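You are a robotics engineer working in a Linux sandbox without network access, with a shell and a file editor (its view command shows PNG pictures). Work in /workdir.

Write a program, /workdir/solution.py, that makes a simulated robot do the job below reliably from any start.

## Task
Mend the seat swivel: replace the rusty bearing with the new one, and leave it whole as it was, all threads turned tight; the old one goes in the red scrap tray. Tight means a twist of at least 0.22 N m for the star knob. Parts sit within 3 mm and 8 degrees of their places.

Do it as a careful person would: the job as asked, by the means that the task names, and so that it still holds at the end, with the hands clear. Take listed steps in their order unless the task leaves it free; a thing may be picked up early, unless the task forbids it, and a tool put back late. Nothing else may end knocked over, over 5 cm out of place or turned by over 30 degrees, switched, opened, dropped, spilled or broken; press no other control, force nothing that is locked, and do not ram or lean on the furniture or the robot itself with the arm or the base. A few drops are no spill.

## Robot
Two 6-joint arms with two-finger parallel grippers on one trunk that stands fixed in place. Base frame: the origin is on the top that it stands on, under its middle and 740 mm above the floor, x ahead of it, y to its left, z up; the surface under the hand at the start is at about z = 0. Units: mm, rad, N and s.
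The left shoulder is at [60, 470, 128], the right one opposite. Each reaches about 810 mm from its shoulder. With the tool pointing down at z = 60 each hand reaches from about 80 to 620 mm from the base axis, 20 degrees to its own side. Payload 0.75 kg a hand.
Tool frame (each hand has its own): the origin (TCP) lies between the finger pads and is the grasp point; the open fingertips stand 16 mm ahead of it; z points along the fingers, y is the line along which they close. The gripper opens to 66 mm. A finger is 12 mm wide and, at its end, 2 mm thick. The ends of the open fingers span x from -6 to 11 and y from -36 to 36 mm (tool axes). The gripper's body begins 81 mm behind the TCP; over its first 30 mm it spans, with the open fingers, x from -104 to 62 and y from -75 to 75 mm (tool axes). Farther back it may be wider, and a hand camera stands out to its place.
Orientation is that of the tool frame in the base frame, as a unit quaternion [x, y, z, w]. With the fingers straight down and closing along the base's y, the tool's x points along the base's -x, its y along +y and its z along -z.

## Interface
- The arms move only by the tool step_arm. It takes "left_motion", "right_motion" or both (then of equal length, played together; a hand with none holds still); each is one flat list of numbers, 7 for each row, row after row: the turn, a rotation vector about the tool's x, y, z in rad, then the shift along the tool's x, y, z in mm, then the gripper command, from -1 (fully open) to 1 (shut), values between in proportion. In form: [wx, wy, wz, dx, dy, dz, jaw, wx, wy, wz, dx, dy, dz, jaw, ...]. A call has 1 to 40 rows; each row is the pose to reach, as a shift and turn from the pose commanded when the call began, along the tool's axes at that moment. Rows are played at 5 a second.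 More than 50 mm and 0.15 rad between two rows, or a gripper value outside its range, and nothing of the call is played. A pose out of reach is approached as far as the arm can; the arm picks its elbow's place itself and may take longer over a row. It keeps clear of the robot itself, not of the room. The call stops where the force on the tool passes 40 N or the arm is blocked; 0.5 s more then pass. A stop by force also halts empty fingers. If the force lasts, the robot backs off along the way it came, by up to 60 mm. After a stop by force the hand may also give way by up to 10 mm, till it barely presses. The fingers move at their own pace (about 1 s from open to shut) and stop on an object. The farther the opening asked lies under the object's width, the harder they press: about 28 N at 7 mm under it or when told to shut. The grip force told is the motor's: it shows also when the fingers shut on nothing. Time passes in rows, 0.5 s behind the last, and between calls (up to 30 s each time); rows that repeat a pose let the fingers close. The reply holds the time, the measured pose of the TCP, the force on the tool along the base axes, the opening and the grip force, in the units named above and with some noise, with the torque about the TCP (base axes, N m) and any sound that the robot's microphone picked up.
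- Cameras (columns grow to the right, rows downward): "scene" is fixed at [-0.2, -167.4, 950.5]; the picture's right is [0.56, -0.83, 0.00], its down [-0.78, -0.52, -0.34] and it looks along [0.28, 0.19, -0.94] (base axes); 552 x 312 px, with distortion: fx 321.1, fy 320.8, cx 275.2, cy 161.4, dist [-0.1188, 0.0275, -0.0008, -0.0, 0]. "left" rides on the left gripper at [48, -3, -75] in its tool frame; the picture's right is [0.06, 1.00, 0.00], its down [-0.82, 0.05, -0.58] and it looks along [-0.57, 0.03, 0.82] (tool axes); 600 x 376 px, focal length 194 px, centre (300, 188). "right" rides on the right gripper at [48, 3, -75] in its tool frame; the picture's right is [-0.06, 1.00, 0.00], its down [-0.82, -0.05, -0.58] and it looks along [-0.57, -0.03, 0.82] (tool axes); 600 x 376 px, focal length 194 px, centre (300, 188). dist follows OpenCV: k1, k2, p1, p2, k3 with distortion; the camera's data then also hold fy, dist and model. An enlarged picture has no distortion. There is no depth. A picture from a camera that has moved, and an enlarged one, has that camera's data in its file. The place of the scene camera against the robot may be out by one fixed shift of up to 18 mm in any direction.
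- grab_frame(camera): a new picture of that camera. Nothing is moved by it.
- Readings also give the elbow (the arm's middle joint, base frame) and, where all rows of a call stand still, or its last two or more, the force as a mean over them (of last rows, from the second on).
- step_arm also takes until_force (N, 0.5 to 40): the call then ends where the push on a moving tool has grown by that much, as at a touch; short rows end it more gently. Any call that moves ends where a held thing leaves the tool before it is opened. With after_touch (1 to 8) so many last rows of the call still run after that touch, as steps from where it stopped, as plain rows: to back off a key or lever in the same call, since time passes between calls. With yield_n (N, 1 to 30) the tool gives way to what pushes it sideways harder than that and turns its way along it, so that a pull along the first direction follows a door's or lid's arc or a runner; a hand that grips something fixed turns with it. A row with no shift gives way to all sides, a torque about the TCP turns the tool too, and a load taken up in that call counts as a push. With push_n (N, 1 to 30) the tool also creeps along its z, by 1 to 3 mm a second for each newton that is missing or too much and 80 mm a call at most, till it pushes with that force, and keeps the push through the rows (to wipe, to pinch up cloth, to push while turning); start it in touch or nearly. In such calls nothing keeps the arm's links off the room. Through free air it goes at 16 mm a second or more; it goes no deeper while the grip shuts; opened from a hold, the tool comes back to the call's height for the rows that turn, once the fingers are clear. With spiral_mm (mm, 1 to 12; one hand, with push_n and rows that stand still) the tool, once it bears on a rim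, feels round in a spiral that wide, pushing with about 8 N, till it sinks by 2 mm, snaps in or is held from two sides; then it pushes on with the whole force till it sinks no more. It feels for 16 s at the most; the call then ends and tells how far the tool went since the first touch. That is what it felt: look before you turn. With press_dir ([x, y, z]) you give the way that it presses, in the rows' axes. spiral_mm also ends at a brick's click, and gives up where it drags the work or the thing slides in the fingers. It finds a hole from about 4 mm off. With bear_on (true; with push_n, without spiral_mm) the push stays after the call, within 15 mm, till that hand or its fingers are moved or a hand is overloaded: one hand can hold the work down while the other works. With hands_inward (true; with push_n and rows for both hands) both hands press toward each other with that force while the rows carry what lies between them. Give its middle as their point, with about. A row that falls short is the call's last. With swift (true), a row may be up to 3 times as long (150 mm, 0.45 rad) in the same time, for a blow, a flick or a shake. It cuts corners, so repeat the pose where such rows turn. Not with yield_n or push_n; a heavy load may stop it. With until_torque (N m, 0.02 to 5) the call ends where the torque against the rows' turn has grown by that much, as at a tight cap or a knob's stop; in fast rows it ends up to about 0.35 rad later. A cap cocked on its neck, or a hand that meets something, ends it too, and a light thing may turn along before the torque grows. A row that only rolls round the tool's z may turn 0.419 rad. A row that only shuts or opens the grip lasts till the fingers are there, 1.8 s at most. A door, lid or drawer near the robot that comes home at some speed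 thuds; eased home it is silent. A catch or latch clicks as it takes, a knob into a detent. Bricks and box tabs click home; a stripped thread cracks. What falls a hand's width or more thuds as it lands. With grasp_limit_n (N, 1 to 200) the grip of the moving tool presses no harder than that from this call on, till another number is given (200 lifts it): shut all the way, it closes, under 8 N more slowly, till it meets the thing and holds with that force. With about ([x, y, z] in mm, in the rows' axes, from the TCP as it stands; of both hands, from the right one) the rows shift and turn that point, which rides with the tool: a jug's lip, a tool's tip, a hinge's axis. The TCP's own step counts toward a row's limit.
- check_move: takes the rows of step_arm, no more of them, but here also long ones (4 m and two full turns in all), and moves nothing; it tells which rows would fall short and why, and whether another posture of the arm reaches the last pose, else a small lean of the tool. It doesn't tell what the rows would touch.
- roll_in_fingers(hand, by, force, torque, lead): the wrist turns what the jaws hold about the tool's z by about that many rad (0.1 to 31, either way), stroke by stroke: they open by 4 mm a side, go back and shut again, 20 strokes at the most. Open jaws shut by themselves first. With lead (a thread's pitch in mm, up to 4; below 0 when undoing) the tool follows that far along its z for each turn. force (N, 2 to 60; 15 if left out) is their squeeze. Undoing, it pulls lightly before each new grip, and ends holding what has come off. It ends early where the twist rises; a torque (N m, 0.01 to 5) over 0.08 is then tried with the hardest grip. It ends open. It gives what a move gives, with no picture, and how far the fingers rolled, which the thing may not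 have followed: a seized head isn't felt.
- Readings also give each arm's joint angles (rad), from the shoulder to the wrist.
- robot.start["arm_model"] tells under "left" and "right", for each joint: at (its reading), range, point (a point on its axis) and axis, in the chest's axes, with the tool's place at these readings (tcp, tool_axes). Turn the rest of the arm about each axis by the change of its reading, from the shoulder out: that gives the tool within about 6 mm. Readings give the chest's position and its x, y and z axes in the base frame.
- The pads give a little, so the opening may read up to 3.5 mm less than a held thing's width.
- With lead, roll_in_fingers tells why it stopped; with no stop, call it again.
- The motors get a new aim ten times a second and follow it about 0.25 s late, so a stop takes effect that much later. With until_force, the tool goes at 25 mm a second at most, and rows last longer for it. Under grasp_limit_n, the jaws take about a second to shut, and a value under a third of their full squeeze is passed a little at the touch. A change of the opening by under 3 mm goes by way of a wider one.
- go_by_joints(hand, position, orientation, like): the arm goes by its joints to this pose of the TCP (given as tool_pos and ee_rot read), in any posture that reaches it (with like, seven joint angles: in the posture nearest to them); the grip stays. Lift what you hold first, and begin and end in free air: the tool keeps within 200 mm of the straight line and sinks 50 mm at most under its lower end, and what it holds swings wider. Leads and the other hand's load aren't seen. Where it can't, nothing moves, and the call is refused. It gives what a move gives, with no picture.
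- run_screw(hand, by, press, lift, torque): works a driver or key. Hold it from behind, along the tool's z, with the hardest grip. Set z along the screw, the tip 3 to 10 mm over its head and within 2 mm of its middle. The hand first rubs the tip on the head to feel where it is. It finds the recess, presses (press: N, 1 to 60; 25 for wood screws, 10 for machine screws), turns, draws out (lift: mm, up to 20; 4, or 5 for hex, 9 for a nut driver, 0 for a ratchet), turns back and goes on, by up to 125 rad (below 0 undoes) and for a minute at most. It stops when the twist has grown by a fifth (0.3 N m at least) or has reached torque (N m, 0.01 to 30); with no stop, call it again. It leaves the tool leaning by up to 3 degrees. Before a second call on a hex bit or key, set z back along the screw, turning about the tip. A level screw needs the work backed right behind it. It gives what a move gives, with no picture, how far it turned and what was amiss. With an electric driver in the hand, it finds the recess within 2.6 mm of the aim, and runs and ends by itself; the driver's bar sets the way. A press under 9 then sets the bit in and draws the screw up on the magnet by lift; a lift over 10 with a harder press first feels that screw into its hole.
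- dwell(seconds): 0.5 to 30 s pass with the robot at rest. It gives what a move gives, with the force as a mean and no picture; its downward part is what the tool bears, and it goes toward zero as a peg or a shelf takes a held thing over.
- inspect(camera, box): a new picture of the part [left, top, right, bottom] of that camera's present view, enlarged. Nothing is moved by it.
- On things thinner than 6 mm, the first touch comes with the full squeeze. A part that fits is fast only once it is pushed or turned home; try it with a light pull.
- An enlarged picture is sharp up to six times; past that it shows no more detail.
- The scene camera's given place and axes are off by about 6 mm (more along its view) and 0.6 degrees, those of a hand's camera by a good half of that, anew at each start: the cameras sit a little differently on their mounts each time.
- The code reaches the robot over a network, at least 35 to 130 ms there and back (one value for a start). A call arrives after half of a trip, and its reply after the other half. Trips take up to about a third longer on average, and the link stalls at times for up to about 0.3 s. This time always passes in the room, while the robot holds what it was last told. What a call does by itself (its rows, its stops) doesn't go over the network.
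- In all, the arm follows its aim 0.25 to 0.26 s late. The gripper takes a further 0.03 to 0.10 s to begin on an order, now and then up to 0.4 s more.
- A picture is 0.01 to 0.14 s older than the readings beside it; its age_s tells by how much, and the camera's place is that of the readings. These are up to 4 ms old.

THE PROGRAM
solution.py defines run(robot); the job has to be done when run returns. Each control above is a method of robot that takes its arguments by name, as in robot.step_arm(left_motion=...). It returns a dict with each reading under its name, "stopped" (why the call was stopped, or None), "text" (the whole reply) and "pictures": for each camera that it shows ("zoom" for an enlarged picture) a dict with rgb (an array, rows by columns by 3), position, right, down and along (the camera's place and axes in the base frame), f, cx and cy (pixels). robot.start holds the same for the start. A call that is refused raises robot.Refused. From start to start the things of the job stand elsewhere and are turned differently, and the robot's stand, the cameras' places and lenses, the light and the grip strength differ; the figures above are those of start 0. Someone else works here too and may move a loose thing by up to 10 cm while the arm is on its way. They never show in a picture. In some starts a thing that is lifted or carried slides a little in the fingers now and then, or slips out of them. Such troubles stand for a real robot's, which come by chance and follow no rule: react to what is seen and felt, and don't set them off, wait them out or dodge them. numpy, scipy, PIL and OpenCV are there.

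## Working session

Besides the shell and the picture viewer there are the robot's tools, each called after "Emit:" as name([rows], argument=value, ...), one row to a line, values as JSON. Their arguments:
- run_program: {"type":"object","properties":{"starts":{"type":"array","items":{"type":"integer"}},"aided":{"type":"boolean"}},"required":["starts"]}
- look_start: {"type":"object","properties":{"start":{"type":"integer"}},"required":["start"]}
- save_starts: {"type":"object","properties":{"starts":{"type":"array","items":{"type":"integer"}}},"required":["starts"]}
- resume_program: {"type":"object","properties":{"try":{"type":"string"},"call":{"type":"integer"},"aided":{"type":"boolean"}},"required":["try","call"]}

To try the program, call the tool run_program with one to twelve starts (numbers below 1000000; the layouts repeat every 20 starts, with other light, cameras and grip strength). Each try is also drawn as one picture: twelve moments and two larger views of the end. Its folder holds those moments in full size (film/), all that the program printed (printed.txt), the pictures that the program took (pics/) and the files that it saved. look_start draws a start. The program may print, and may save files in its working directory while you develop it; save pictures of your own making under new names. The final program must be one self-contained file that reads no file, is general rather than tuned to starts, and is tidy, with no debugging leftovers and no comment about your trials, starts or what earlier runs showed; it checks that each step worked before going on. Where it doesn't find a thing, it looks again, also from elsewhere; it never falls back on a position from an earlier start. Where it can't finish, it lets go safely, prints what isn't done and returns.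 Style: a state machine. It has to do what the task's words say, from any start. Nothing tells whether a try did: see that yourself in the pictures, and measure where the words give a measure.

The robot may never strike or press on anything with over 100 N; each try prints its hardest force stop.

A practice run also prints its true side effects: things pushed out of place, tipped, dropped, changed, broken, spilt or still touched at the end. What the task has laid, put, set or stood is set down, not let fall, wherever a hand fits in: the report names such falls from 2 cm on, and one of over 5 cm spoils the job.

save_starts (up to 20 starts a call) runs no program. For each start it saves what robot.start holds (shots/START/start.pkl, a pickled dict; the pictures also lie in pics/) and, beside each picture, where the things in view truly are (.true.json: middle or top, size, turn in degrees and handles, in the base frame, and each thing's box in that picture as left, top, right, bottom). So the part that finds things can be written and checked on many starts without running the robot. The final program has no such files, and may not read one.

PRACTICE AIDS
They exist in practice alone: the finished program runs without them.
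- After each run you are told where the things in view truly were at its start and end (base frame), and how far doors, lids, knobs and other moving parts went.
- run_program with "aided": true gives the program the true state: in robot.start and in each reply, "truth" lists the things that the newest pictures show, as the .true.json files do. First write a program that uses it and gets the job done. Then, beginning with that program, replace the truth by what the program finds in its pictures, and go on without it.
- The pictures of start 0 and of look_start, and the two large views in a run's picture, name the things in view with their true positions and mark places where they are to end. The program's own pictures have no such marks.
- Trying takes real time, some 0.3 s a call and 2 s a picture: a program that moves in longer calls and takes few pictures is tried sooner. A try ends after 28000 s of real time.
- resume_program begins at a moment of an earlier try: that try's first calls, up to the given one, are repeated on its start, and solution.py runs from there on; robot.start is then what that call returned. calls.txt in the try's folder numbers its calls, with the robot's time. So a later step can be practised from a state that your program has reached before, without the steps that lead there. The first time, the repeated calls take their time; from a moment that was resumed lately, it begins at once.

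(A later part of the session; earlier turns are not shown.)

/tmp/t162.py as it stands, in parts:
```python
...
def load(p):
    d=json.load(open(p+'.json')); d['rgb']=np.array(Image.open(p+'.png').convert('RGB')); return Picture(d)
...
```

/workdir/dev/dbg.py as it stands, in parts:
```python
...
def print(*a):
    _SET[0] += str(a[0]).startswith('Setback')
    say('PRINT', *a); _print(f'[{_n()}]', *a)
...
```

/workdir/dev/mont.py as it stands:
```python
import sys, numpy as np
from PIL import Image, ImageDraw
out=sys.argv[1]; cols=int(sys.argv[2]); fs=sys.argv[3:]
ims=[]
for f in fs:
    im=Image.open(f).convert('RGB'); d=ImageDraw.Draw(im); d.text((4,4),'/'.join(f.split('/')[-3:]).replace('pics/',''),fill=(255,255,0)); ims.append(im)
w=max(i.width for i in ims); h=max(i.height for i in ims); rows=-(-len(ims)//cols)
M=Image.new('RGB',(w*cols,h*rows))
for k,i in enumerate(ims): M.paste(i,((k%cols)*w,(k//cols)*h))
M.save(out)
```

View /workdir/runs/045_start178/film.png

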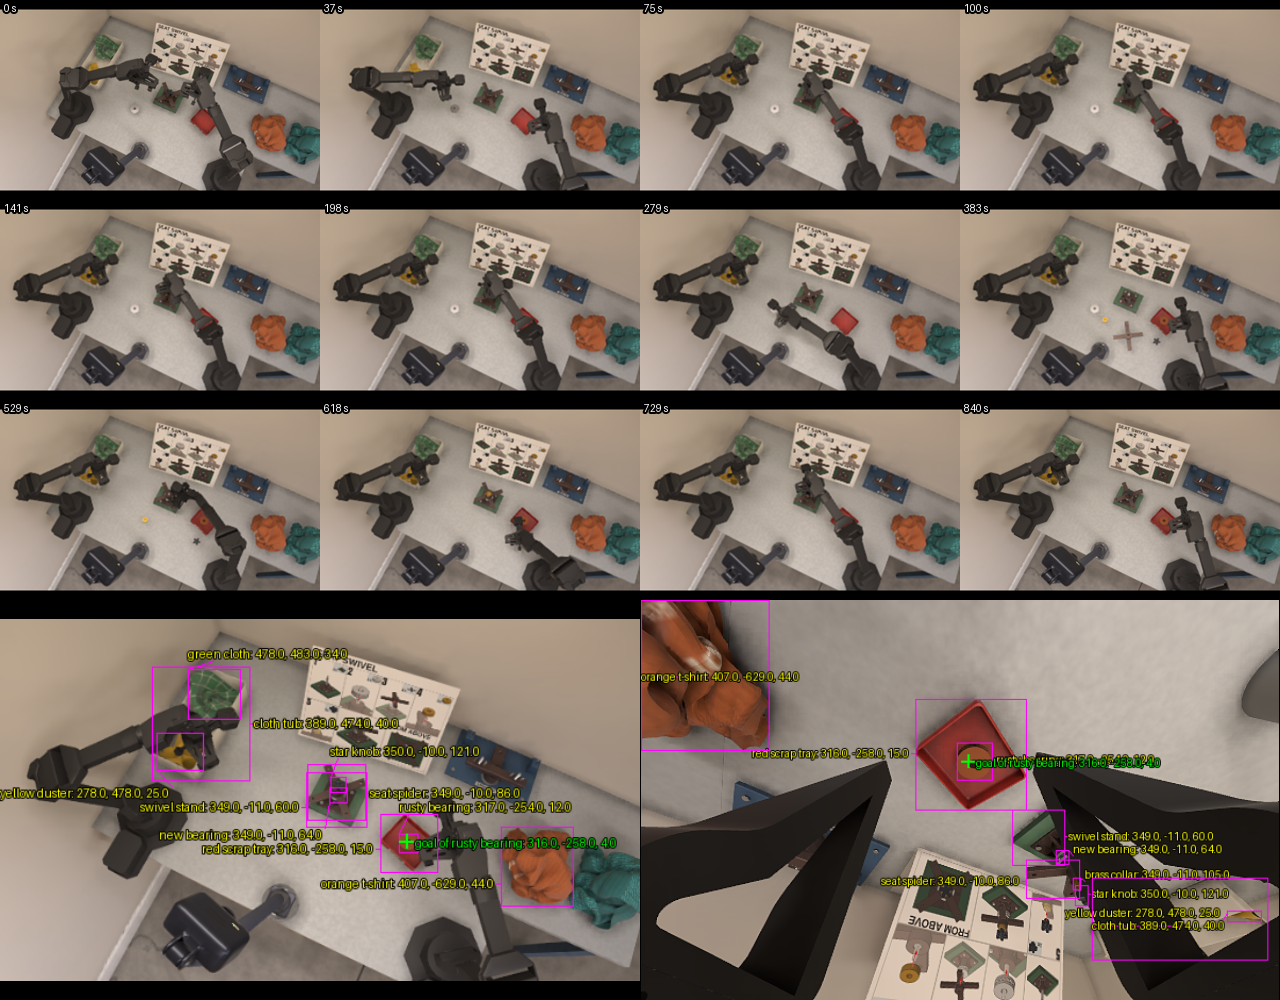

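```bash
cd /workdir && ls runs/045_start178/pics | tail -8; tail -22 runs/045_start178/calls.txt | cut -c1-260; grep -n "def tighten" -A42 solution.py; grep -n "def run" -B75 -A12 solution.py | tail -130
```

```text
587_zoom.json
587_zoom.png
604_zoom.json
604_zoom.png
605_zoom.json
605_zoom.png
606_zoom.json
606_zoom.png
533 803.9 s inspect
534 804.2 s inspect
535 806.7 s step_arm
536 808.7 s step_arm
537 810.8 s step_arm
538 812.7 s step_arm
539 823.1 s step_arm
540 823.9 s step_arm
541 824.8 s step_arm
542 825.6 s step_arm
543 826.5 s step_arm
544 827.3 s step_arm
545 828.1 s step_arm
546 829.5 s step_arm
547 831.2 s step_arm
548 833.4 s step_arm
549 834.5 s step_arm
550 834.6 s inspect
551 834.9 s inspect
552 835.7 s inspect
553 839.1 s step_arm
554 840.1 s step_arm
1726:    def tighten(self):
1727-        """Turn on in small steps until the twist, over three of them, is well above what counts as tight."""
1728-        arm, twists = self.arm, [0.0, 0.0]
1729-        while not self.tight and len(twists) < 32 and arm.rolled < ROLL + 0.1:
1730-            arm.roll(0.03)
1731-            twists.append(arm.twist)
1732-            self.tight = bool(np.mean(twists[-3:]) >= TIGHT)
1733-        self.let_go()
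1734-        return self.choose if self.tight else self.wind
1735-
1736-    def review(self):
1737-        """Look the finished swivel over."""
1738-        arm = self.arm
1739-        arm.rise(self.clear_height(arm))
1740-        self.regain_stand(arm)
1741-        for part, turn in ((self.knob, self.knob.period / 2), (self.spider, 0.12)):
1742-            if not self.check(arm, part, part.frame, 4, turn) or not self.seated(part):
1743-                raise Trouble(f"the {part.name} does not sit in its place")
1744-        self.reviewed = True
1745-        return self.finish
1746-
1747-    def finish(self):
1748-        """Set down what may still be held, and take the hands away."""
1749-        if self.held is not None:
1750-            self.arm.lower(self.arm.tool, [0.0], 0.0)
1751-            self.let_go()
1752-        for arm in self.arms:
1753-            if not arm.parked and self.stand is not None:
1754-                self.park(arm)
1755-
1756-    def recover(self):
1757-        """After a setback: try again with what is still in the fingers, or else get the hand clear."""
1758-        arm, part = self.arm, self.part
1759-        if self.stand is None:
1760-            return self.survey
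1761-        if part is None:
1762-            return self.choose
1763-        if self.held is not None and self.gripping() and part not in self.stack:
1764-            self.fumbles += 1
1765-            if self.bound == "table" and self.goal is not None and apart(arm.tool, self.goal) < 30:
1766-                self.blocked.append(apply(self.goal, part.points))
1767-            arm.rise(self.clear_height(arm) if apart(arm.tool, self.stand) < 160 else 50 + arm.hang())
1768-            return self.carry
1737-        """Look the finished swivel over."""
1738-        arm = self.arm
1739-        arm.rise(self.clear_height(arm))
1740-        self.regain_stand(arm)
1741-        for part, turn in ((self.knob, self.knob.period / 2), (self.spider, 0.12)):
1742-            if not self.check(arm, part, part.frame, 4, turn) or not self.seated(part):
1743-                raise Trouble(f"the {part.name} does not sit in its place")
1744-        self.reviewed = True
1745-        return self.finish
1746-
1747-    def finish(self):
1748-        """Set down what may still be held, and take the hands away."""
1749-        if self.held is not None:
1750-            self.arm.lower(self.arm.tool, [0.0], 0.0)
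1751-            self.let_go()
1752-        for arm in self.arms:
1753-            if not arm.parked and self.stand is not None:
1754-                self.park(arm)
1755-
1756-    def recover(self):
1757-        """After a setback: try again with what is still in the fingers, or else get the hand clear."""
1758-        arm, part = self.arm, self.part
1759-        if self.stand is None:
1760-            return self.survey
1761-        if part is None:
1762-            return self.choose
1763-        if self.held is not None and self.gripping() and part not in self.stack:
1764-            self.fumbles += 1
1765-            if self.bound == "table" and self.goal is not None and apart(arm.tool, self.goal) < 30:
1766-                self.blocked.append(apply(self.goal, part.points))
1767-            arm.rise(self.clear_height(arm) if apart(arm.tool, self.stand) < 160 else 50 + arm.hang())
1768-            return self.carry
1769-        if self.held is not None:
1770-            self.let_go()
1771-        arm.set_jaw(open_for(part))
1772-        arm.rise(self.clear_height(arm))
1773-        return self.take_stock
1774-
1775-    def take_stock(self):
1776-        """See where the part last handled is now: on the table below the hand, on the post, or elsewhere."""
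1777-        arm, part = self.arm, self.part
1778-        if part in self.stack:
1779-            self.stack.remove(part)
1780-        part.frame = lying = lifted(level(part.frame), -part.frame[2, 3])
1781-        part.fallen = True
1782-        if apart(lying, self.stand) < 60 or not self.spot(arm, part):
1783-            self.regain_stand(arm, 0.6)
1784-            part.lie(0.0)
1785-            for z in np.arange(part.seat + 3, part.entry + 5, 9.0):
1786-                guess = pose(lying[:3, :3], self.stand[:3, 3] + z * UP)
1787-                if self.check(arm, part, guess, 6, part.period / 2) and apart(part.frame, self.stand) < 5:
1788-                    self.stack.append(part)
1789-                    return self.choose
1790-            part.frame = lying
1791-            self.seek(part)
1792-        self.jammed = False
1793-        if part is self.old:
1794-            self.spot(arm, self.tray)
1795-        return self.choose
1796-
1797-    def step(self, state, refusal):
1798-        """Run one state and return the next. Patience wears with each state, and faster with each setback:
1799-        when it is used up the job is wound up, and when that fails too it is left."""
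1800-        self.patience -= 1
1801-        try:
1802-            state = state()
1803-        except (Trouble, refusal) as trouble:
1804-            print(f"Setback: {trouble}")
1805-            self.patience -= SETBACK
1806-            state = self.recover
1807-        if state is None or self.patience < -6 * SETBACK:
1808-            return None
1809-        return self.finish if self.patience < -3 * SETBACK else state
1810-
1811-
1812:def run(robot):
1813-    job = Job(robot)
1814-    state = job.survey
1815-    while state is not None:
1816-        state = job.step(state, robot.Refused)
1817-    undone = job.left_to_do()
1818-    print("Not done: " + "; ".join(undone) if undone else "The swivel is mended.")
```

```bash
cd /workdir && fs=""; for k in 170 171 172 173 174 175 176 177 178 179 180 181; do fs="$fs $(ls runs/045_start$k/pics/*_zoom.png | sort -t/ -k4,4n | tail -1)"; done; python dev/mont.py /tmp/end045.png 4 $fs && python -c "
from PIL import Image
im=Image.open('/tmp/end045.png'); print(im.size); im.thumbnail((1600,1600)); im.save('/tmp/end045.png')"
```

```text
(2400, 1128)
```

View /tmp/end045.png

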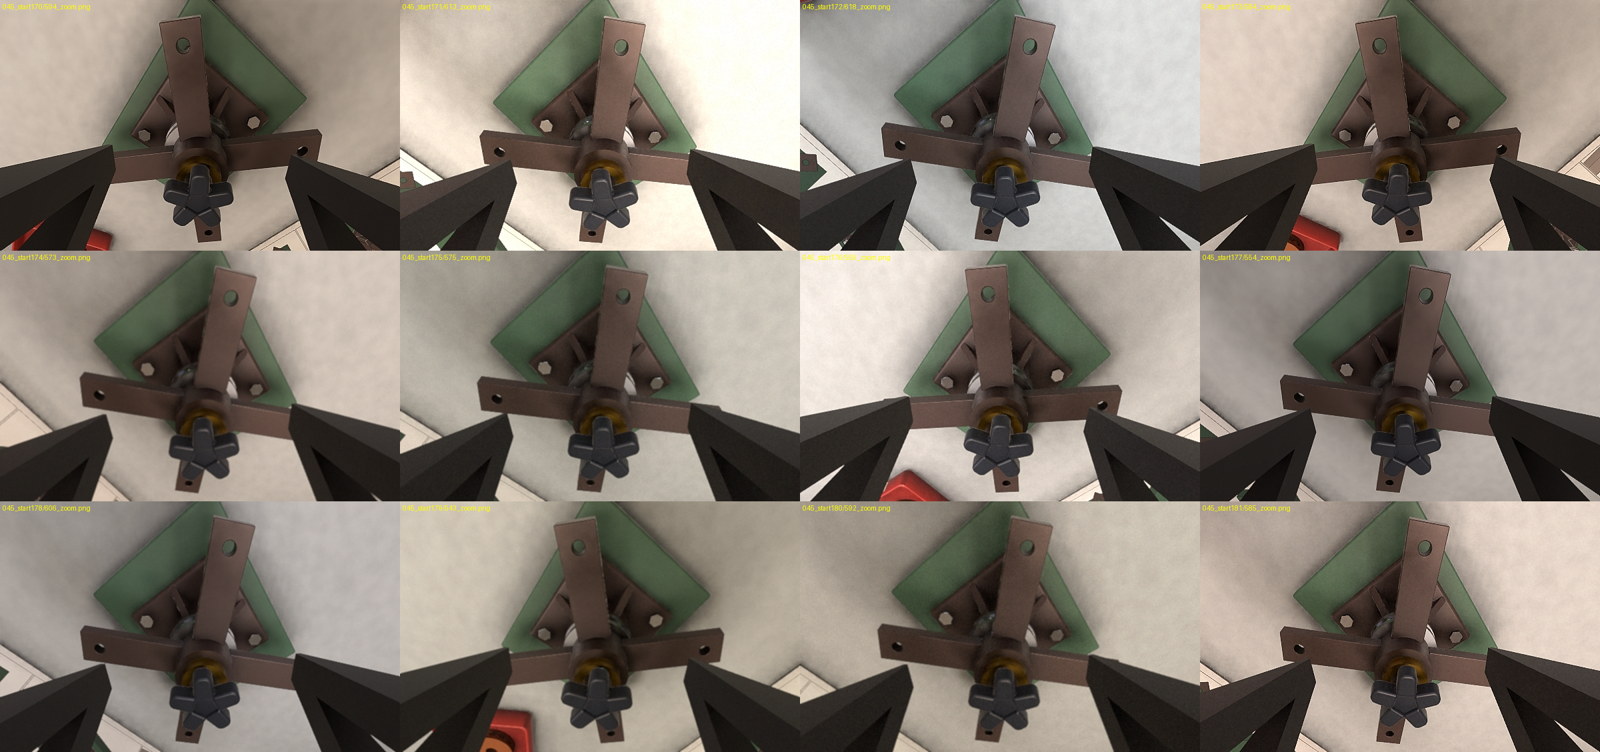

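```bash
cd /workdir && grep -n "tray" solution.py | head -60; sed -n '/    def carry/,/    def wind/p' solution.py
```

```text
4:tray, the new one takes its place, and the rest go back in order; last the knob is turned tight.
271:        strayed = np.r_[rotvec(inv(guess) @ frame), (inv(guess) @ frame)[:3, 3]]
280:            step = np.linalg.solve(normal, slopes.T @ (weight * offsets[best]) - belief @ strayed)
535:def make_tray():
537:    return Thing("scrap tray", ((0.5, 3.0), (-0.4, 0.36)), ([body], [], [Edge(body, REDDER, 12)], 25.0, np.pi), 0.66)
1102:        self.spider, self.collar, self.knob, self.tray = make_spider(), make_collar(), make_knob(), make_tray()
1117:        things = self.wanted + [self.old, self.tray]
1136:        return (["the rusty bearing is not in the scrap tray"] * (not self.scrapped)
1266:        if thing is self.tray:
1272:            self.scrapped = amid(picture, thing, self.tray)
1363:            part, bound = self.stack[-1], "tray" if self.stack[-1] is self.old else "table"
1365:            part, bound = self.old, "tray"
1372:        astray = [other for other in self.wanted if other not in self.stack and apart(other.frame, self.stand) < 110]
1373:        astray += [other for other in self.wanted + [self.old] if slant_of(other.frame) > SLANT]
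1374:        astray += [self.old] * bool(self.old.tip)
1375:        first = [(other, "table") for other in astray if other is not part]
1409:        if self.bound == "tray":
1410:            return [np.r_[self.tray.frame[:2, 3], TRAY_FLOOR]]
1501:        """Find the tray and the new bearing."""
1502:        self.seek(self.tray)
1638:        if self.bound == "tray":
1639:            if not self.spot(arm, self.tray):
1640:                self.seek(self.tray)
1642:            if apart(self.tray.frame, self.goal) > 10:
1647:        """Set the part down on the table or in the tray, and see that it lies there."""
1656:            if arm.tool[2, 3] - arm.hang() > self.goal[2, 3] + (16 if self.bound == "tray" else 12):
1794:            self.spot(arm, self.tray)
    def carry(self):
        """Take the part over to where it is bound."""
        arm, part = self.arm, self.part
        if self.fumbles > 2 or self.patience < 0 or self.bound == "post" and not self.well_held():
            self.bound = "table"
        strain, self.goal = self.aim(arm, arm.tool, self.held, self.places(arm))
        if strain == np.inf:
            if self.bound == "table":
                self.blocked.clear()
                raise Trouble(f"there is no room for the {part.name}")
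            self.bound = "table"
            return self.carry
        gap = POST_TOP + 14 - part.seat if self.bound == "post" else 90.0
        self.travel(arm, lifted(self.goal, gap) @ inv(self.held))
        if self.fumbles <= 2:
            self.check_load()
        if self.bound == "post":
            return self.line_up
        if self.bound == "tray":
            if not self.spot(arm, self.tray):
                self.seek(self.tray)
                return self.carry
            if apart(self.tray.frame, self.goal) > 10:
                return self.carry
        return self.lay

    def lay(self):
        """Set the part down on the table or in the tray, and see that it lies there."""
        arm, part = self.arm, self.part
        tool = self.goal @ inv(self.held)
        tool = lifted(tool, max(self.goal[2, 3] - apply(tool, HAND_CORNERS)[:, 2].min(), 0.0))
        z = tool[2, 3]
        arm.glide(arm.toward(lifted(tool, 20.0)), 12.0)
        arm.lower(tool, [z + 7, z], z - 20)
        if self.fumbles <= 2 and arm.tool[2, 3] > z + 5:
            self.check_load()
            if arm.tool[2, 3] - arm.hang() > self.goal[2, 3] + (16 if self.bound == "tray" else 12):
                raise Trouble(f"the {part.name} does not get down")
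        arm.ease()
        self.let_go()
        arm.rise(arm.tool[2, 3] + 50)
        if not self.spot(arm, part):
            raise Trouble(f"the {part.name} does not lie where it was put")
        return self.choose

    def line_up(self):
        """Bring the part's bore exactly over the post."""
        arm, part = self.arm, self.part
        if part is self.knob:
            arm.roll(-ROLL - arm.rolled)
            self.goal = pose(rot_z(yaw_of(arm.tool @ self.held)), self.goal[:3, 3])
        for _ in range(4):
            if not self.sight(arm):
                raise Trouble("the stand is not where it was")
            above = lifted(self.goal, POST_TOP + 5 - part.seat) @ inv(self.held)
            if apart(above, arm.tool) < 0.8 and abs((above - arm.tool)[2, 3]) < 3:
                break
            arm.settle(above, 0.5, 2.0)
            self.check_load()
        return self.insert if part is not self.knob or self.well_held() else self.carry

    def insert(self):
        """Lower the part down the post to its seat, or the knob onto the start of the thread."""
        arm, part = self.arm, self.part
        line = self.goal @ inv(self.held)
        entry = line[2, 3] + part.entry - part.seat
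        rest = THREAD_START if part is self.knob else part.seat
        depth = line[2, 3] + rest - part.seat
        self.jog_stand(0.5)
        arm.lower(line, [entry, depth], depth - 7, entry - 2)
        if abs(arm.tool[2, 3] - depth) > 1.2:
            self.check_load()
        part.frame = level(arm.tool @ self.held)
        if not self.gripping() or part.frame[2, 3] > rest + 1.8:
            raise Trouble(f"the {part.name} does not go down the post")
        self.stack.append(part)
        if part is self.knob:
            return self.screw
        arm.ease()
        self.let_go()
        arm.rise(arm.tool[2, 3] + 25)
        if not self.sight(arm) or not self.check(arm, part, self.goal, 4) or not self.seated(part):
            raise Trouble(f"the {part.name} does not sit in its place")
        return self.choose

    def screw(self):
        """One stroke clockwise, slowly near the end; near the start a pull tells whether the thread has caught."""
        arm, knob = self.arm, self.knob
        z = knob.frame[2, 3]
        starting, ending = z > THREAD_START - 1.0, z < knob.seat + 2.8
        if starting and self.strokes:
            arm.glide(lifted(arm.command, -4.0))
        angle = ROLL - arm.rolled
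        if arm.roll(angle, 0.07 if ending else 0.25, PITCH * angle / (2 * np.pi), until_torque=0.15):
            if ending:
                return self.tighten
            self.jammed = True
            raise Trouble("the star knob jams")
        if starting:
            arm.ease()
            if self.comes_off():
                self.stack.remove(knob)
                raise Trouble("the thread has not caught")
        self.let_go()
        return self.wind

    def tighten(self):
        """Turn on in small steps until the twist, over three of them, is well above what counts as tight."""
        arm, twists = self.arm, [0.0, 0.0]
        while not self.tight and len(twists) < 32 and arm.rolled < ROLL + 0.1:
            arm.roll(0.03)
            twists.append(arm.twist)
            self.tight = bool(np.mean(twists[-3:]) >= TIGHT)
        self.let_go()
        return self.choose if self.tight else self.wind

    def review(self):
        """Look the finished swivel over."""
        arm = self.arm
        arm.rise(self.clear_height(arm))
        self.regain_stand(arm)
        for part, turn in ((self.knob, self.knob.period / 2), (self.spider, 0.12)):
            if not self.check(arm, part, part.frame, 4, turn) or not self.seated(part):
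                raise Trouble(f"the {part.name} does not sit in its place")
        self.reviewed = True
        return self.finish

    def finish(self):
        """Set down what may still be held, and take the hands away."""
        if self.held is not None:
            self.arm.lower(self.arm.tool, [0.0], 0.0)
            self.let_go()
        for arm in self.arms:
            if not arm.parked and self.stand is not None:
                self.park(arm)

    def recover(self):
        """After a setback: try again with what is still in the fingers, or else get the hand clear."""
        arm, part = self.arm, self.part
        if self.stand is None:
            return self.survey
        if part is None:
            return self.choose
        if self.held is not None and self.gripping() and part not in self.stack:
            self.fumbles += 1
            if self.bound == "table" and self.goal is not None and apart(arm.tool, self.goal) < 30:
                self.blocked.append(apply(self.goal, part.points))
            arm.rise(self.clear_height(arm) if apart(arm.tool, self.stand) < 160 else 50 + arm.hang())
            return self.carry
        if self.held is not None:
            self.let_go()
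        arm.set_jaw(open_for(part))
        arm.rise(self.clear_height(arm))
        return self.take_stock

    def take_stock(self):
        """See where the part last handled is now: on the table below the hand, on the post, or elsewhere."""
        arm, part = self.arm, self.part
        if part in self.stack:
            self.stack.remove(part)
        part.frame = lying = lifted(level(part.frame), -part.frame[2, 3])
        part.fallen = True
        if apart(lying, self.stand) < 60 or not self.spot(arm, part):
            self.regain_stand(arm, 0.6)
            part.lie(0.0)
            for z in np.arange(part.seat + 3, part.entry + 5, 9.0):
                guess = pose(lying[:3, :3], self.stand[:3, 3] + z * UP)
                if self.check(arm, part, guess, 6, part.period / 2) and apart(part.frame, self.stand) < 5:
                    self.stack.append(part)
                    return self.choose
            part.frame = lying
            self.seek(part)
        self.jammed = False
        if part is self.old:
            self.spot(arm, self.tray)
        return self.choose

    def step(self, state, refusal):
        """Run one state and return the next. Patience wears with each state, and faster with each setback:
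        when it is used up the job is wound up, and when that fails too it is left."""
        self.patience -= 1
        try:
            state = state()
        except (Trouble, refusal) as trouble:
            print(f"Setback: {trouble}")
            self.patience -= SETBACK
            state = self.recover
        if state is None or self.patience < -6 * SETBACK:
            return None
        return self.finish if self.patience < -3 * SETBACK else state


def run(robot):
    job = Job(robot)
    state = job.survey
    while state is not None:
        state = job.step(state, robot.Refused)
    undone = job.left_to_do()
    print("Not done: " + "; ".join(undone) if undone else "The swivel is mended.")
```

```bash
cd /workdir && sed -n '533,540p;1385,1500p' solution.py; sed -n '/    def let_go/,/^    def [a-k]/p' solution.py | head -30; python - <<'E'
import json,glob,re,numpy as np
for k in (171,173,176):
    out=[]
    for f in sorted(glob.glob(f'runs/045_start{k}/pics/*_zoom.json')+glob.glob(f'runs/045_start{k}/pics/*_right.json'),key=lambda f:int(f.split('/')[-1].split('_')[0])):
        d=json.load(open(f)); p=d.get('position')
        if p and p[1]<-150 and p[2]<260: out.append((f.split('/')[-1],[round(x) for x in p]))
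    print(k,out)
E
```

```text
def make_tray():
    body = block([-65, 65], [-55, 55], [0, 30], 3.0)
    return Thing("scrap tray", ((0.5, 3.0), (-0.4, 0.36)), ([body], [], [Edge(body, REDDER, 12)], 25.0, np.pi), 0.66)


def stand_edges(on_post):
        if slack < -8 or room < -2 or cramped > 45 or abs(turn) > 2.3 or lean > (STEEP if in_line else 0.92):
            return np.inf
        narrow = 0.8 * max(45 - slack, 0) + 3 * max(14 - room, 0) + 0.5 * max(cramped, 0)
        return 4 * abs(turn) + 30 * abs(tool[2, 1]) + narrow

    def free_spots(self, arm, part, taken):
        """Places on the table, away from the points taken, where a part can wait; the handiest first."""
        spots = np.array([(x, y) for x in range(int(part.radius) + 70, 341, 20) for y in range(-340, 341, 20)], float)
        gaps = cKDTree(taken[:, :2]).query(spots)[0] - part.radius
        slack = np.array([arm.chain.slack(pose(DOWN, (*spot, 40.0))) for spot in spots])
        out, way, reach = (np.linalg.norm(spots - place[:2], axis=1)
                           for place in (self.stand[:3, 3], part.frame[:3, 3], arm.chain.shoulder))
        cost = 0.6 * out + 0.4 * way + 0.4 * reach + 6 * np.maximum(45 - gaps, 0) + 3 * np.maximum(185 - out, 0)
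        chosen = []
        for k in np.argsort(cost):
            usable = gaps[k] > 12 and slack[k] > 10 and reach[k] > 230
            if usable and all(np.abs(spots[k] - other[:2]).max() > 30 for other in chosen):
                chosen.append(np.r_[spots[k], 0.0])
        return chosen[:16]

    def places(self, arm):
        """Where the part may go, the best first. A small part that is put by leaves room for the spider."""
        if self.bound == "post":
            return [self.seat(self.part)[:3, 3]]
        if self.bound == "tray":
            return [np.r_[self.tray.frame[:2, 3], TRAY_FLOOR]]
        taken = np.concatenate([self.obstacles(self.part)] + self.blocked)
        if self.old in self.stack and self.spider in self.stack and self.part is not self.spider:
            for spot in self.free_spots(arm, self.spider, taken)[:1]:
                kept = [spot + ring(share * self.spider.radius, 0) for share in (0.3, 0.65, 1)]
                taken = np.concatenate([taken] + kept)
        return self.free_spots(arm, self.part, taken)

    def righting_strain(self, arm, frame, obstacles):
        """How awkward it would be to pick the tipped part up from this pose and swing it on the spot."""
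        part, turn = self.part, yaw_of(frame) - arm.heading(frame[:3, 3])
        tools = [grip_pose(arm, part, frame, turn + np.pi * (lean > 0), lean) for lean in part.leans[-2:]]
        swing = frame @ inv(part.righting) @ inv(frame)
        return min(min(self.strain(arm, tool, obstacles), 120) + min(self.strain(arm, swing @ tool, obstacles), 60)
                   for tool in tools)

    def aim(self, arm, tool, held, places):
        """The least strain with which the part, held like this, gets from the tool's pose to one of the places,
        and its pose there. The wrist swings best sideways, so a steeply leaning hand is kept across the arm."""
        part = self.part
        obstacles = self.obstacles(part)
        if self.bound == "post" and part is self.spider:
            goals = [(20.0 * (k > 0), self.seat(part, self.spider_yaw + k * np.pi / 2)) for k in range(4)]
        else:
            steep, across = max(lean_of(tool), lean_of(inv(held))) > STEEP, np.copysign(np.pi / 2, arm.turn_of(tool))
            turns = [across] if steep else [0.0, -0.5, 0.5, -1.0, 1.0] + [across] * bool(part.tip)
            yaw = yaw_of(inv(held)) + np.pi
            goals = [(2.0 * rank, pose(rot_z(arm.heading(place) + turn - yaw), place))
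                     for rank, place in enumerate(places) for turn in turns]
            if part.tip and self.bound == "table":
                goals = [(cost + 0.4 * self.righting_strain(arm, goal, obstacles), goal) for cost, goal in goals]
        return min(((cost + self.strain(arm, goal @ inv(held), obstacles), goal) for cost, goal in goals),
                   key=lambda option: option[0], default=(np.inf, None))

    def plan(self):
        """Choose the arm and its grip for the part, to suit both where it is and where it is bound.
        To fetch a loose part out of a tight corner, the hand may lean farther than it otherwise does."""
        part, options = self.part, []
        leans = part.leans + (0.0, -0.2, -0.4) * int(slant_of(part.frame) > SLANT)
        if self.bound == "table" and part not in self.stack:
            leans += 0.3, 0.45, 0.58, 0.75
        obstacles = self.obstacles(part)
        carried = part.frame @ part.righting if self.bound == "upright" else part.frame
        for arm in self.arms:
            places, turns, step = self.places(arm), span(1.5, 0.5), min(part.period, np.pi)
            if step:
                turns = wrap(yaw_of(part.frame) - arm.heading(part.frame[:3, 3]), step) + step * span(1, 1)
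            for lean, turn in product(leans, turns):
                tool = grip_pose(arm, part, part.frame, turn, lean)
                strain = 20 * abs(lean) + self.strain(arm, tool, obstacles) - 0.02 * arm.slack(tool)
                if strain < np.inf:
                    strain += 20 * abs(lean) * (not part.tip) + 2 * (arm is not self.arm)
                    strain += self.aim(arm, tool, inv(tool) @ carried, places if part.tip else places[:2])[0]
                    options.append((strain, arm, inv(part.frame) @ tool))
        for strain, arm, grip in sorted(options, key=lambda option: option[0]):
            if strain < np.inf and arm.clears_trunk(part.frame @ grip):
                self.arm, self.grip = arm, grip
                return True
        return False

    # ---- states

    def survey(self):
        """Find the stand with both hand cameras; it is the mark that all places are reckoned from."""
        fits, places, yaws = zip(*[self.glimpse(arm) for arm in self.arms])
        gap = wrap(yaws[1] - yaws[0], np.pi)
        if abs(gap) > 0.25 or np.linalg.norm((places[1] - places[0])[:2]) > 60:
            self.vantages.append(self.vantages.pop(0))
            raise Trouble("the cameras disagree about the stand")
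        self.stand = pose(rot_z(yaws[0] + gap / 2), np.mean(places, 0) * [1, 1, 0])
        for arm, fit, yaw in zip(self.arms, fits, yaws):
            arm.learn(fit, self.stand @ pose(rot_z(np.pi * round(wrap(yaw - yaw_of(self.stand)) / np.pi))), 1.0)
        for part in self.stack:
            part.frame = self.seat(part)
        return self.study

    def study(self):
        """Let each arm that can reach the stand sight it from near by, and see how the spider is turned."""
        slacks = {arm: arm.slack(pose(DOWN, self.stand[:3, 3] + 150 * UP)) for arm in self.arms}
        for arm in sorted(self.arms, key=slacks.get):
            if slacks[arm] > -70:
                self.arm = arm
                self.regain_stand(arm, 0.6)
        if self.arm is None or not self.check(self.arm, self.spider, self.seat(self.spider), 8, np.pi / 4):
            raise Trouble("the spider is not to be seen")
        self.spider_yaw = yaw_of(inv(self.stand) @ self.spider.frame)
        self.spider.frame = self.seat(self.spider, self.spider_yaw)
        self.sight(self.arm)
        return self.find_things

    def find_things(self):
    def let_go(self):
        arm, part = self.arm, self.part
        part.frame = level(arm.tool @ self.held)
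        arm.set_jaw(open_for(part))
        self.held, arm.carried, arm.load = None, [], 0.0

    # ---- planning

    def moves(self):
        """What is to be done next, from what is on the post: pairs of a part and where it is bound, the best first.
        Parts that lie on the stand or awry are cleared away first; one that can't go straight on is put down anew."""
        askew = any(part is not self.knob and not self.seated(part) for part in self.stack)
        if askew or self.jammed or self.stack != self.wanted[:len(self.stack)]:
            part, bound = self.stack[-1], "tray" if self.stack[-1] is self.old else "table"
        elif not self.scrapped:
            part, bound = self.old, "tray"
        elif self.stack != self.wanted:
            part, bound = self.wanted[len(self.stack)], "post"
        elif not self.tight:
            part, bound = self.knob, "post"
        else:
            return []
        astray = [other for other in self.wanted if other not in self.stack and apart(other.frame, self.stand) < 110]
        astray += [other for other in self.wanted + [self.old] if slant_of(other.frame) > SLANT]
        astray += [self.old] * bool(self.old.tip)
        first = [(other, "table") for other in astray if other is not part]
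        return first + [(part, "upright" if part.tip else bound), (part, "table")]

    def strain(self, arm, tool, obstacles):
        """How awkward a pose is for the arm; infinite if it is short of reach or of room, or too much for the wrist."""
171 [('038_right.json', [207, -213, 252]), ('039_zoom.json', [207, -213, 252]), ('044_right.json', [207, -213, 252]), ('045_zoom.json', [207, -213, 252]), ('046_zoom.json', [207, -213, 252]), ('047_zoom.json', [207, -213, 252]), ('263_zoom.json', [171, -242, 170]), ('269_zoom.json', [166, -242, 84]), ('275_zoom.json', [168, -245, 137]), ('299_zoom.json', [341, -243, 177]), ('300_zoom.json', [341, -243, 177]), ('304_zoom.json', [337, -266, 165]), ('305_zoom.json', [337, -266, 165]), ('314_zoom.json', [335, -263, 86]), ('320_zoom.json', [335, -267, 139]), ('377_zoom.json', [168, -246, 154]), ('379_zoom.json', [166, -244, 110]), ('386_zoom.json', [166, -248, 114])]
173 [('281_zoom.json', [264, -213, 168]), ('282_zoom.json', [264, -213, 168]), ('295_zoom.json', [262, -214, 126])]
176 [('267_zoom.json', [319, -183, 184]), ('268_zoom.json', [319, -183, 184]), ('281_zoom.json', [319, -184, 137])]
```

```bash
cd /workdir && ls runs/045_start171/pics | awk -F_ '$1>=296 && $1<=322' | tr '\n' ' '; echo; ls runs/045_start173/pics | awk -F_ '$1>=278 && $1<=297' | tr '\n' ' '; echo; ls runs/045_start176/pics | awk -F_ '$1>=264 && $1<=283' | tr '\n' ' '; python dev/mont.py /tmp/tray.png 3 runs/045_start171/pics/{304,314,320}_zoom.png runs/045_start173/pics/{281,282,295}_zoom.png runs/045_start176/pics/{267,268,281}_zoom.png; python -c "
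from PIL import Image
im=Image.open('/tmp/tray.png'); im.thumbnail((1500,1500)); im.save('/tmp/tray.png')"; grep -n "def open_for" -A8 solution.py; grep -n "def make_bearing" -A22 solution.py; grep -n "def obstacles" -A22 solution.py; sed -n 1379,1389p solution.py
```

```text
296_zoom.json 296_zoom.png 299_zoom.json 299_zoom.png 300_zoom.json 300_zoom.png 304_zoom.json 304_zoom.png 305_zoom.json 305_zoom.png 314_zoom.json 314_zoom.png 320_zoom.json 320_zoom.png 
278_zoom.json 278_zoom.png 281_zoom.json 281_zoom.png 282_zoom.json 282_zoom.png 295_zoom.json 295_zoom.png 
264_zoom.json 264_zoom.png 267_zoom.json 267_zoom.png 268_zoom.json 268_zoom.png 281_zoom.json 281_zoom.png 1091:def open_for(part):
1092-    return min(part.width + (27.0 if part.width > 35 else 14.0), 66.0)
1093-
1094-
1095-class Job:
1096-    """The state machine. Each state is a method that does one step, checks it and returns the next state."""
1097-
1098-    def __init__(self, robot):
1099-        self.arms = [Arm(robot, side) for side in ("left", "right")]
516:def make_bearing(name, tints):
517-    return make_disc(name, tints, 52.0, 16.0, 7.6, seat=56.0, entry=SHANK_TOP, pinch=10.0, load=0.3)
518-
519-
520-def make_collar():
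521-    tints = ((-0.25, 0.6), (0.3, 3.0))
522-    return make_disc("brass collar", tints, 30.0, 9.0, 4.53, seat=SHANK_TOP, entry=POST_TOP, pinch=7.8, load=0.05)
523-
524-
525-def make_spider():
526-    hub, bore = drum(20, 0, 28), ring(7.57, 28)
527-    arms = star(block([10, 85], [-10.95, 10.95], [2, 11.93], 0.5), 4, np.pi / 4)
528-    holes = star(ring(3.57, 11.93, 24, (73, 0)), 4, np.pi / 4)
529-    edges = [Edge(ring(20, 28, 96), None, 3), Edge(bore, None, 3)]
530-    edges += [Edge(line, None, 4, [hub]) for line in arms + holes]
531-    return Part("spider", ((0.06, 0.5), (-0.15, 0.35)), ([hub] + arms, [bore] + holes, edges, 12.0, np.pi / 2),
532-                seat=72.0, entry=SHANK_TOP, pinch=20.0, width=40.0, load=0.4)
533-
534-
535-def make_tray():
536-    body = block([-65, 65], [-55, 55], [0, 30], 3.0)
537-    return Thing("scrap tray", ((0.5, 3.0), (-0.4, 0.36)), ([body], [], [Edge(body, REDDER, 12)], 25.0, np.pi), 0.66)
538-
1120:    def obstacles(self, but):
1121-        things = [apply(thing.frame, thing.points) for thing in self.on_table() + self.stack if thing is not but]
1122-        return np.concatenate(things + [apply(self.stand, STAND_POINTS), SURROUNDINGS + self.stand[:3, 3], TRUNK])
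1123-
1124-    def grounded(self, frame):
1125-        """The pose of a loose part that lies about here: on the table, on the stand or on an arm of the spider."""
1126-        across = np.abs(apply(inv(self.stand), frame[:3, 3])[:2])
1127-        ground = FOOT[:, 2].max() if across.max() < 45 else PLATE[:, 2].max() if (across < [60, 75]).all() else 0.0
1128-        return lifted(level(frame), (ARM_TOP if frame[2, 3] > 60 else ground) - frame[2, 3])
1129-
1130-    def seated(self, part):
1131-        """Whether a part on the post was last seen down on its seat, and the spider turned as it was at first."""
1132-        turn = wrap(yaw_of(inv(self.stand) @ part.frame) - self.spider_yaw, part.period) if part is self.spider else 0.0
1133-        return abs(part.frame[2, 3] - part.seat) < 2.5 and abs(turn) < 0.08
1134-
1135-    def left_to_do(self):
1136-        return (["the rusty bearing is not in the scrap tray"] * (not self.scrapped)
1137-                + [f"the {part.name} is not on the post" for part in self.wanted if part not in self.stack]
1138-                + ["the star knob is not tight"] * (not self.tight)
1139-                + ["the swivel has not been seen to be whole"] * (not self.reviewed))
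1140-
1141-    # ---- looking
1142-
        """How awkward a pose is for the arm; infinite if it is short of reach or of room, or too much for the wrist."""
        out, turn, lean = apart(tool, self.stand), arm.turn_of(tool), lean_of(tool)
        slack = min(arm.slack(tool), arm.slack(lifted(tool, (POST_TOP + 32 if out < 160 else 90) - tool[2, 3])))
        room = hand_room(apply(inv(tool), obstacles), open_for(self.part)) if out > 20 else np.inf
        cramped = 220 - np.linalg.norm(arm.chain.wrist(tool)[:2])
        in_line = abs(unit(tool[:2, 2]) @ unit(tool[:2, 3] - arm.chain.shoulder[:2])) > 0.6
        if slack < -8 or room < -2 or cramped > 45 or abs(turn) > 2.3 or lean > (STEEP if in_line else 0.92):
            return np.inf
        narrow = 0.8 * max(45 - slack, 0) + 3 * max(14 - room, 0) + 0.5 * max(cramped, 0)
        return 4 * abs(turn) + 30 * abs(tool[2, 1]) + narrow
```

View /tmp/tray.png

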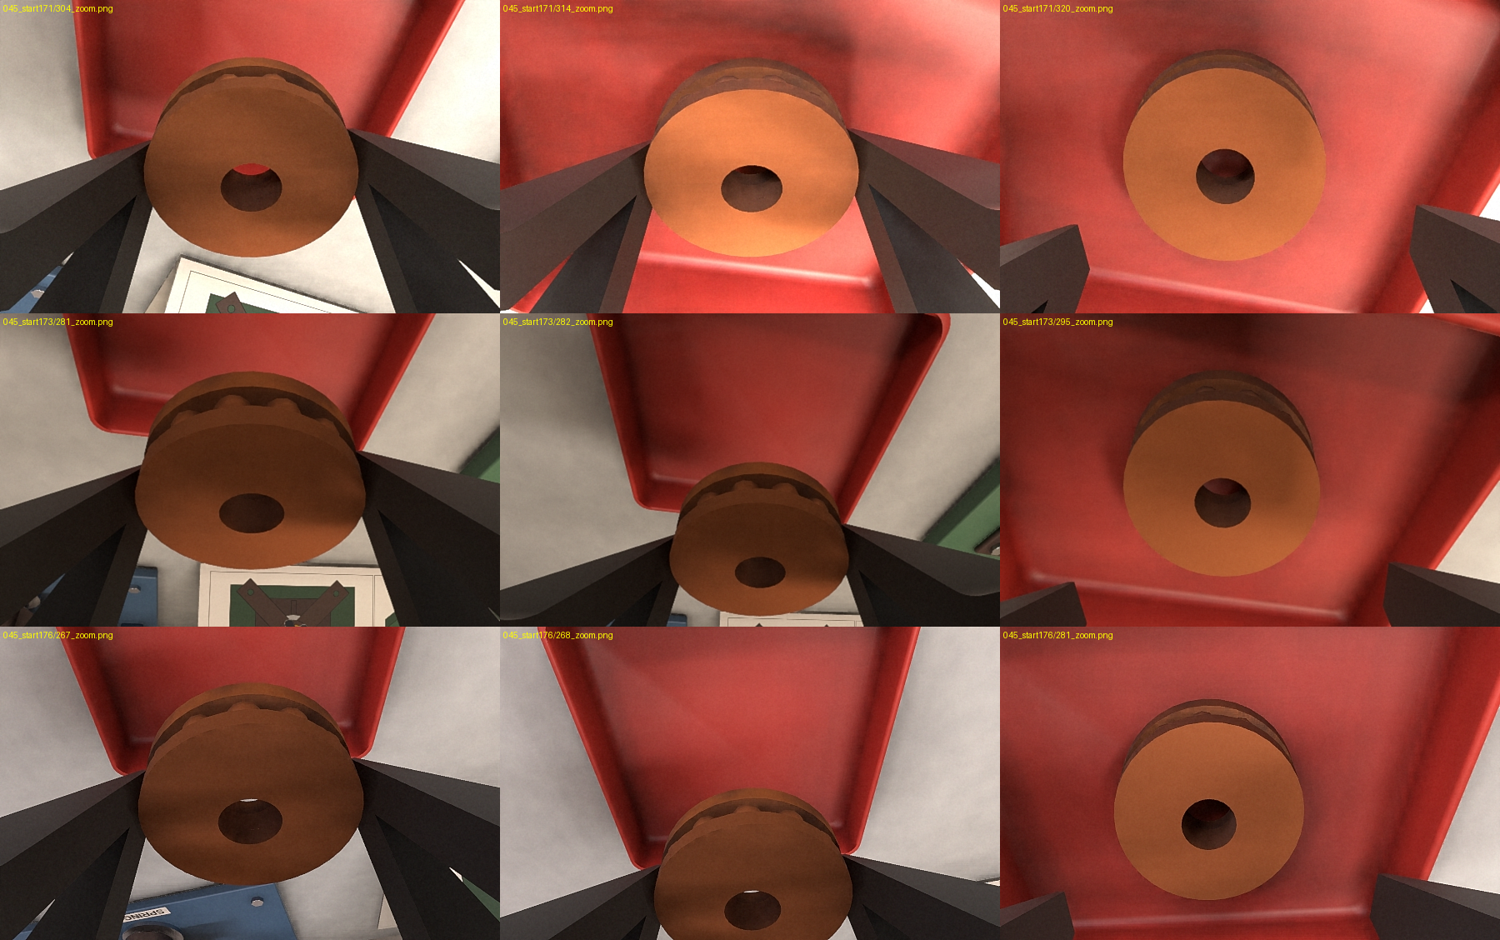

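```bash
cd /workdir && python - <<'E'
import json,glob
for k in (173,175,178):
    out=[]
    for f in sorted(glob.glob(f'runs/045_start{k}/pics/*_zoom.json'),key=lambda f:int(f.split('/')[-1].split('_')[0])):
        n=int(f.split('/')[-1].split('_')[0])
        d=json.load(open(f)); p=d.get('position')
        if 330<n<500: out.append(f"{n}:{p[0]:.0f},{p[1]:.0f},{p[2]:.0f}")
    print(k,' '.join(out))
E
```

```text
173 343:311,87,170 344:311,87,170 348:158,258,173 350:159,256,117 358:158,262,126 362:345,96,235 363:345,96,235 370:344,97,221 371:344,97,221 381:344,98,196 385:345,97,235 386:345,97,235 391:344,98,222 392:344,98,222 409:343,98,193 410:343,98,194 416:169,2,159 418:168,1,103 424:167,6,111 428:313,86,218 429:313,86,218 436:311,87,210 437:311,87,210 453:312,87,211 454:312,87,211 460:150,100,182 462:152,94,118 468:149,99,125 472:317,77,229 474:361,-7,227 481:363,-8,223 482:363,-8,223
175 332:307,40,164 333:307,40,164 340:136,-154,171 342:136,-149,124 351:134,-156,128 356:347,-72,233 357:347,-72,233 361:348,-74,224 362:348,-74,224 383:348,-72,199 384:348,-72,199 389:172,6,163 391:170,4,108 398:168,4,116 402:318,-60,216 403:318,-60,216 406:316,-61,211 407:316,-61,211 413:314,-61,206 417:317,-63,226 418:317,-63,226 423:316,-60,213 424:316,-60,213 438:315,-62,213 439:315,-62,213 444:152,-298,180 446:154,-299,122 453:152,-301,127 458:320,-54,229 461:389,11,228 464:393,12,225 465:393,12,225 483:401,-15,210 484:401,-15,210 496:399,-13,211 497:399,-13,210
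178 345:309,43,163 346:309,43,163 353:132,-161,170 355:133,-158,124 357:199,346,305 359:133,-158,123 365:211,-221,266 367:211,-221,266 371:44,-173,150 375:48,-170,107 382:46,-177,110 386:348,-92,216 387:348,-92,214 394:350,-109,177 395:350,-110,177 397:349,-108,171 398:349,-108,170 413:350,-107,116 418:348,-108,143 420:348,-108,145 424:294,-99,257 425:294,-99,257 429:164,-1,162 432:164,-0,106 439:163,-3,115 443:317,-61,224 444:317,-61,224 451:316,-62,210 453:316,-62,210 467:315,-63,214 468:315,-63,214 473:141,-286,179 475:144,-282,123 482:141,-283,126 487:321,-55,230 490:392,9,227 494:395,10,223 495:395,10,223
```

```bash
cd /workdir && python dev/mont.py /tmp/set.png 4 runs/045_start173/pics/{370,381,391,409}_zoom.png runs/045_start175/pics/{406,413,423,438}_zoom.png runs/045_start178/pics/{413,418,420,425}_zoom.png; python -c "
from PIL import Image
im=Image.open('/tmp/set.png'); im.thumbnail((1600,1600)); im.save('/tmp/set.png')"
```

```text
(no output)
```

View /tmp/set.png

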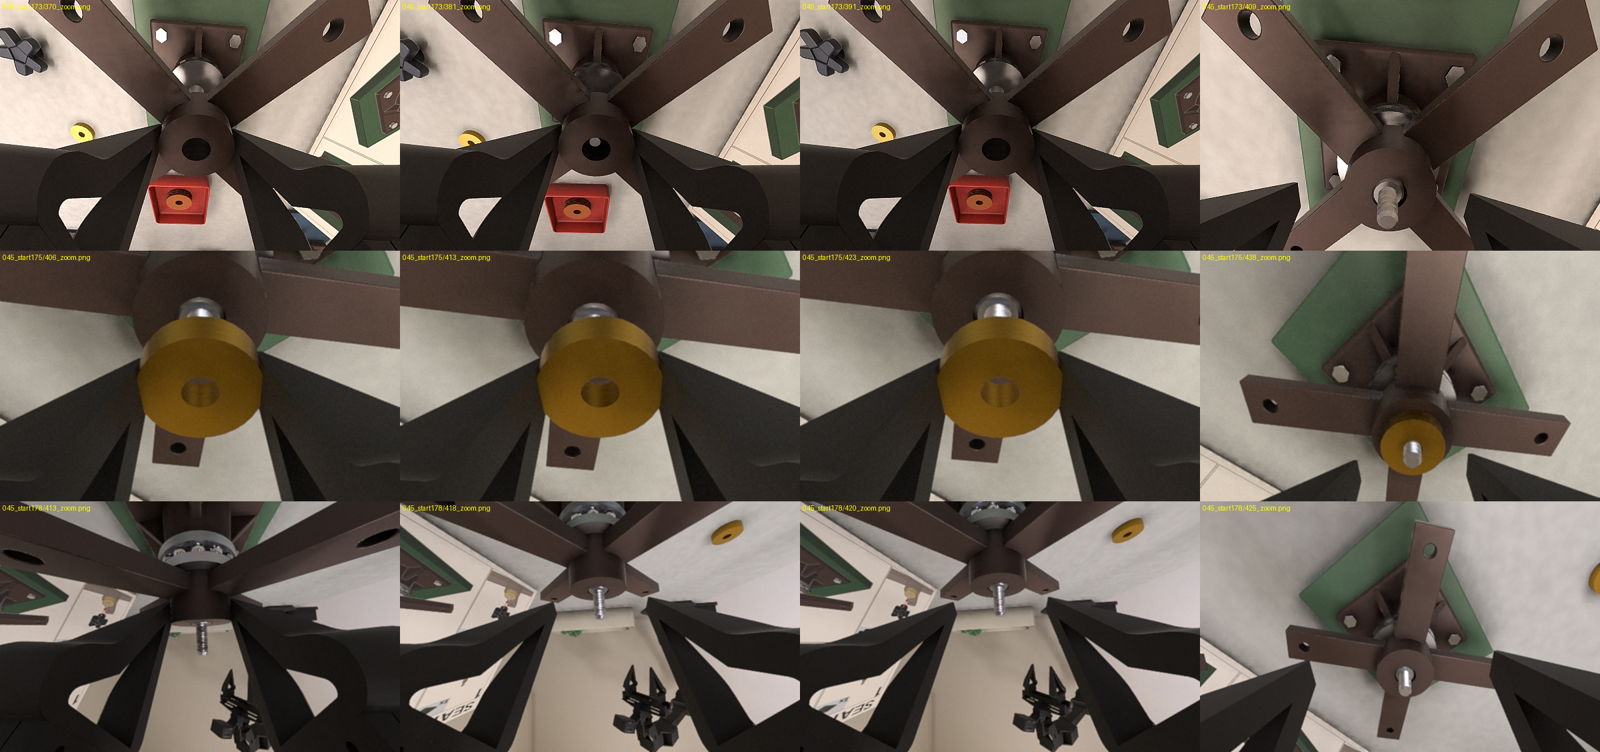

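```bash
cd /workdir && python dev/mont.py /tmp/set.png 4 runs/045_start178/pics/{353,355,357,359,365,371,375,382}_zoom.png; python -c "
from PIL import Image
im=Image.open('/tmp/set.png'); im.thumbnail((1600,1600)); im.save('/tmp/set.png')"; sed -n '/    def choose/,/    def carry/p' solution.py
```

```text
    def choose(self):
        """Take up the most pressing move that a hand can make."""
        if self.patience < 0:
            return self.finish
        if self.spider_yaw is None:
            return self.study
        if self.new.frame is None:
            return self.find_things
        moves = self.moves()
        for self.part, self.bound in moves:
            if self.plan():
                return self.approach
        if moves:
            raise Trouble(f"no hand can get at the {self.part.name}")
        return self.review

    def approach(self):
        """Bring the open hand over the part in two steps, looking at it after each."""
        arm, part = self.arm, self.part
        arm.set_jaw(open_for(part))
        mounted = part in self.stack
        tool = part.frame @ self.grip
        for gap in (max(self.clear_height(arm) - tool[2, 3], 30.0) if mounted else 75.0 - 25 * lean_of(tool), 20.0):
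            expected, tip = part.frame, part.tip
            self.travel(arm, lifted(expected @ self.grip, gap))
            if mounted:
                if not self.sight(arm) or not self.check(arm, part, expected, 5, part.period / 2):
                    raise Trouble(f"the {part.name} is not to be seen on the post")
                if part is self.knob:
                    return self.wind
            else:
                if not self.spot(arm, part):
                    self.seek(part)
                    return self.choose
                changed = apart(part.frame, expected) > 25 or turned(part.frame, expected) > 0.3 or part.tip != tip
                if changed or not arm.clears_trunk(part.frame @ self.grip):
                    return self.choose
        return self.grasp

    def grasp(self):
        """Come down on the part and shut the fingers."""
        arm, part = self.arm, self.part
        arm.settle(part.frame @ self.grip, 0.8, 1.3)
        arm.set_jaw(0.0)
        if not self.gripping():
            raise Trouble(f"the fingers have missed the {part.name}")
        self.hold(part.frame)
        if part in self.stack:
            self.jog_stand(0.5)
            if part is self.knob:
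                return self.screw if self.bound == "post" else self.unscrew
        return self.lift

    def wind(self):
        """Turn the open hand back to where a stroke begins, with the fingers square to the knob's lobes."""
        arm, knob = self.arm, self.knob
        self.strokes += 1
        if self.strokes > 16:
            raise Trouble("the star knob turns without end")
        way = 1 if self.bound == "post" else -1
        roll = -way * ROLL - arm.rolled
        arm.roll(roll + way * (way * (yaw_of(arm.tool) + np.pi - roll - yaw_of(knob.frame)) % knob.period))
        turns = 0.2, knob.period / 2
        if not self.sight(arm) or not any(self.check(arm, knob, knob.frame, 4, turn) for turn in turns):
            raise Trouble("the star knob is not to be seen on the post")
        heading = yaw_of(arm.tool) + np.pi
        heading += wrap(yaw_of(knob.frame) - heading, knob.period)
        self.grip = inv(knob.frame) @ grip_pose(arm, knob, knob.frame, heading - arm.heading(knob.frame[:3, 3]), 0.0)
        return self.grasp

    def comes_off(self):
        """Pull at the held knob, a little harder than the joints' friction; True if it rises."""
        arm = self.arm
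        command, z = arm.command, arm.tool[2, 3]
        for _ in range(5):
            before = arm.tool[2, 3]
            arm.glide(lifted(arm.command, 2.5))
            if arm.push < (-18 if arm.tool[2, 3] < before + 0.6 else -24):
                break
            if arm.tool[2, 3] > z + 3:
                return True
        arm.glide(command, 5.0)
        return False

    def unscrew(self):
        """One stroke anticlockwise."""
        arm = self.arm
        self.tight = False
        if self.strokes == 1:
            arm.roll(-0.24, 0.06)
        angle = -ROLL - arm.rolled
        arm.roll(angle, sink=PITCH * angle / (2 * np.pi))
        if self.knob.frame[2, 3] > THREAD_START - 2.5 and self.comes_off():
            return self.lift
        self.let_go()
        return self.wind

    def lift(self):
        """Lift the part straight off the post or the table."""
        arm, part = self.arm, self.part
        mounted = part in self.stack
        if mounted:
            self.stack.remove(part)
        self.jammed, self.strokes, self.fumbles, arm.load = False, 0, 0, part.load
        arm.rise(self.clear_height(arm) if mounted else arm.tool[2, 3] + 25)
        self.check_load()
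        if mounted and not self.sight(arm, 0.6):
            raise Trouble("the stand is not where it was")
        if self.bound == "upright":
            arm.rise(arm.tool[2, 3] + 30)
            self.held, self.bound = self.held @ part.righting, "table"
            part.lie(part.next_tip)
        return self.carry

    def carry(self):
```

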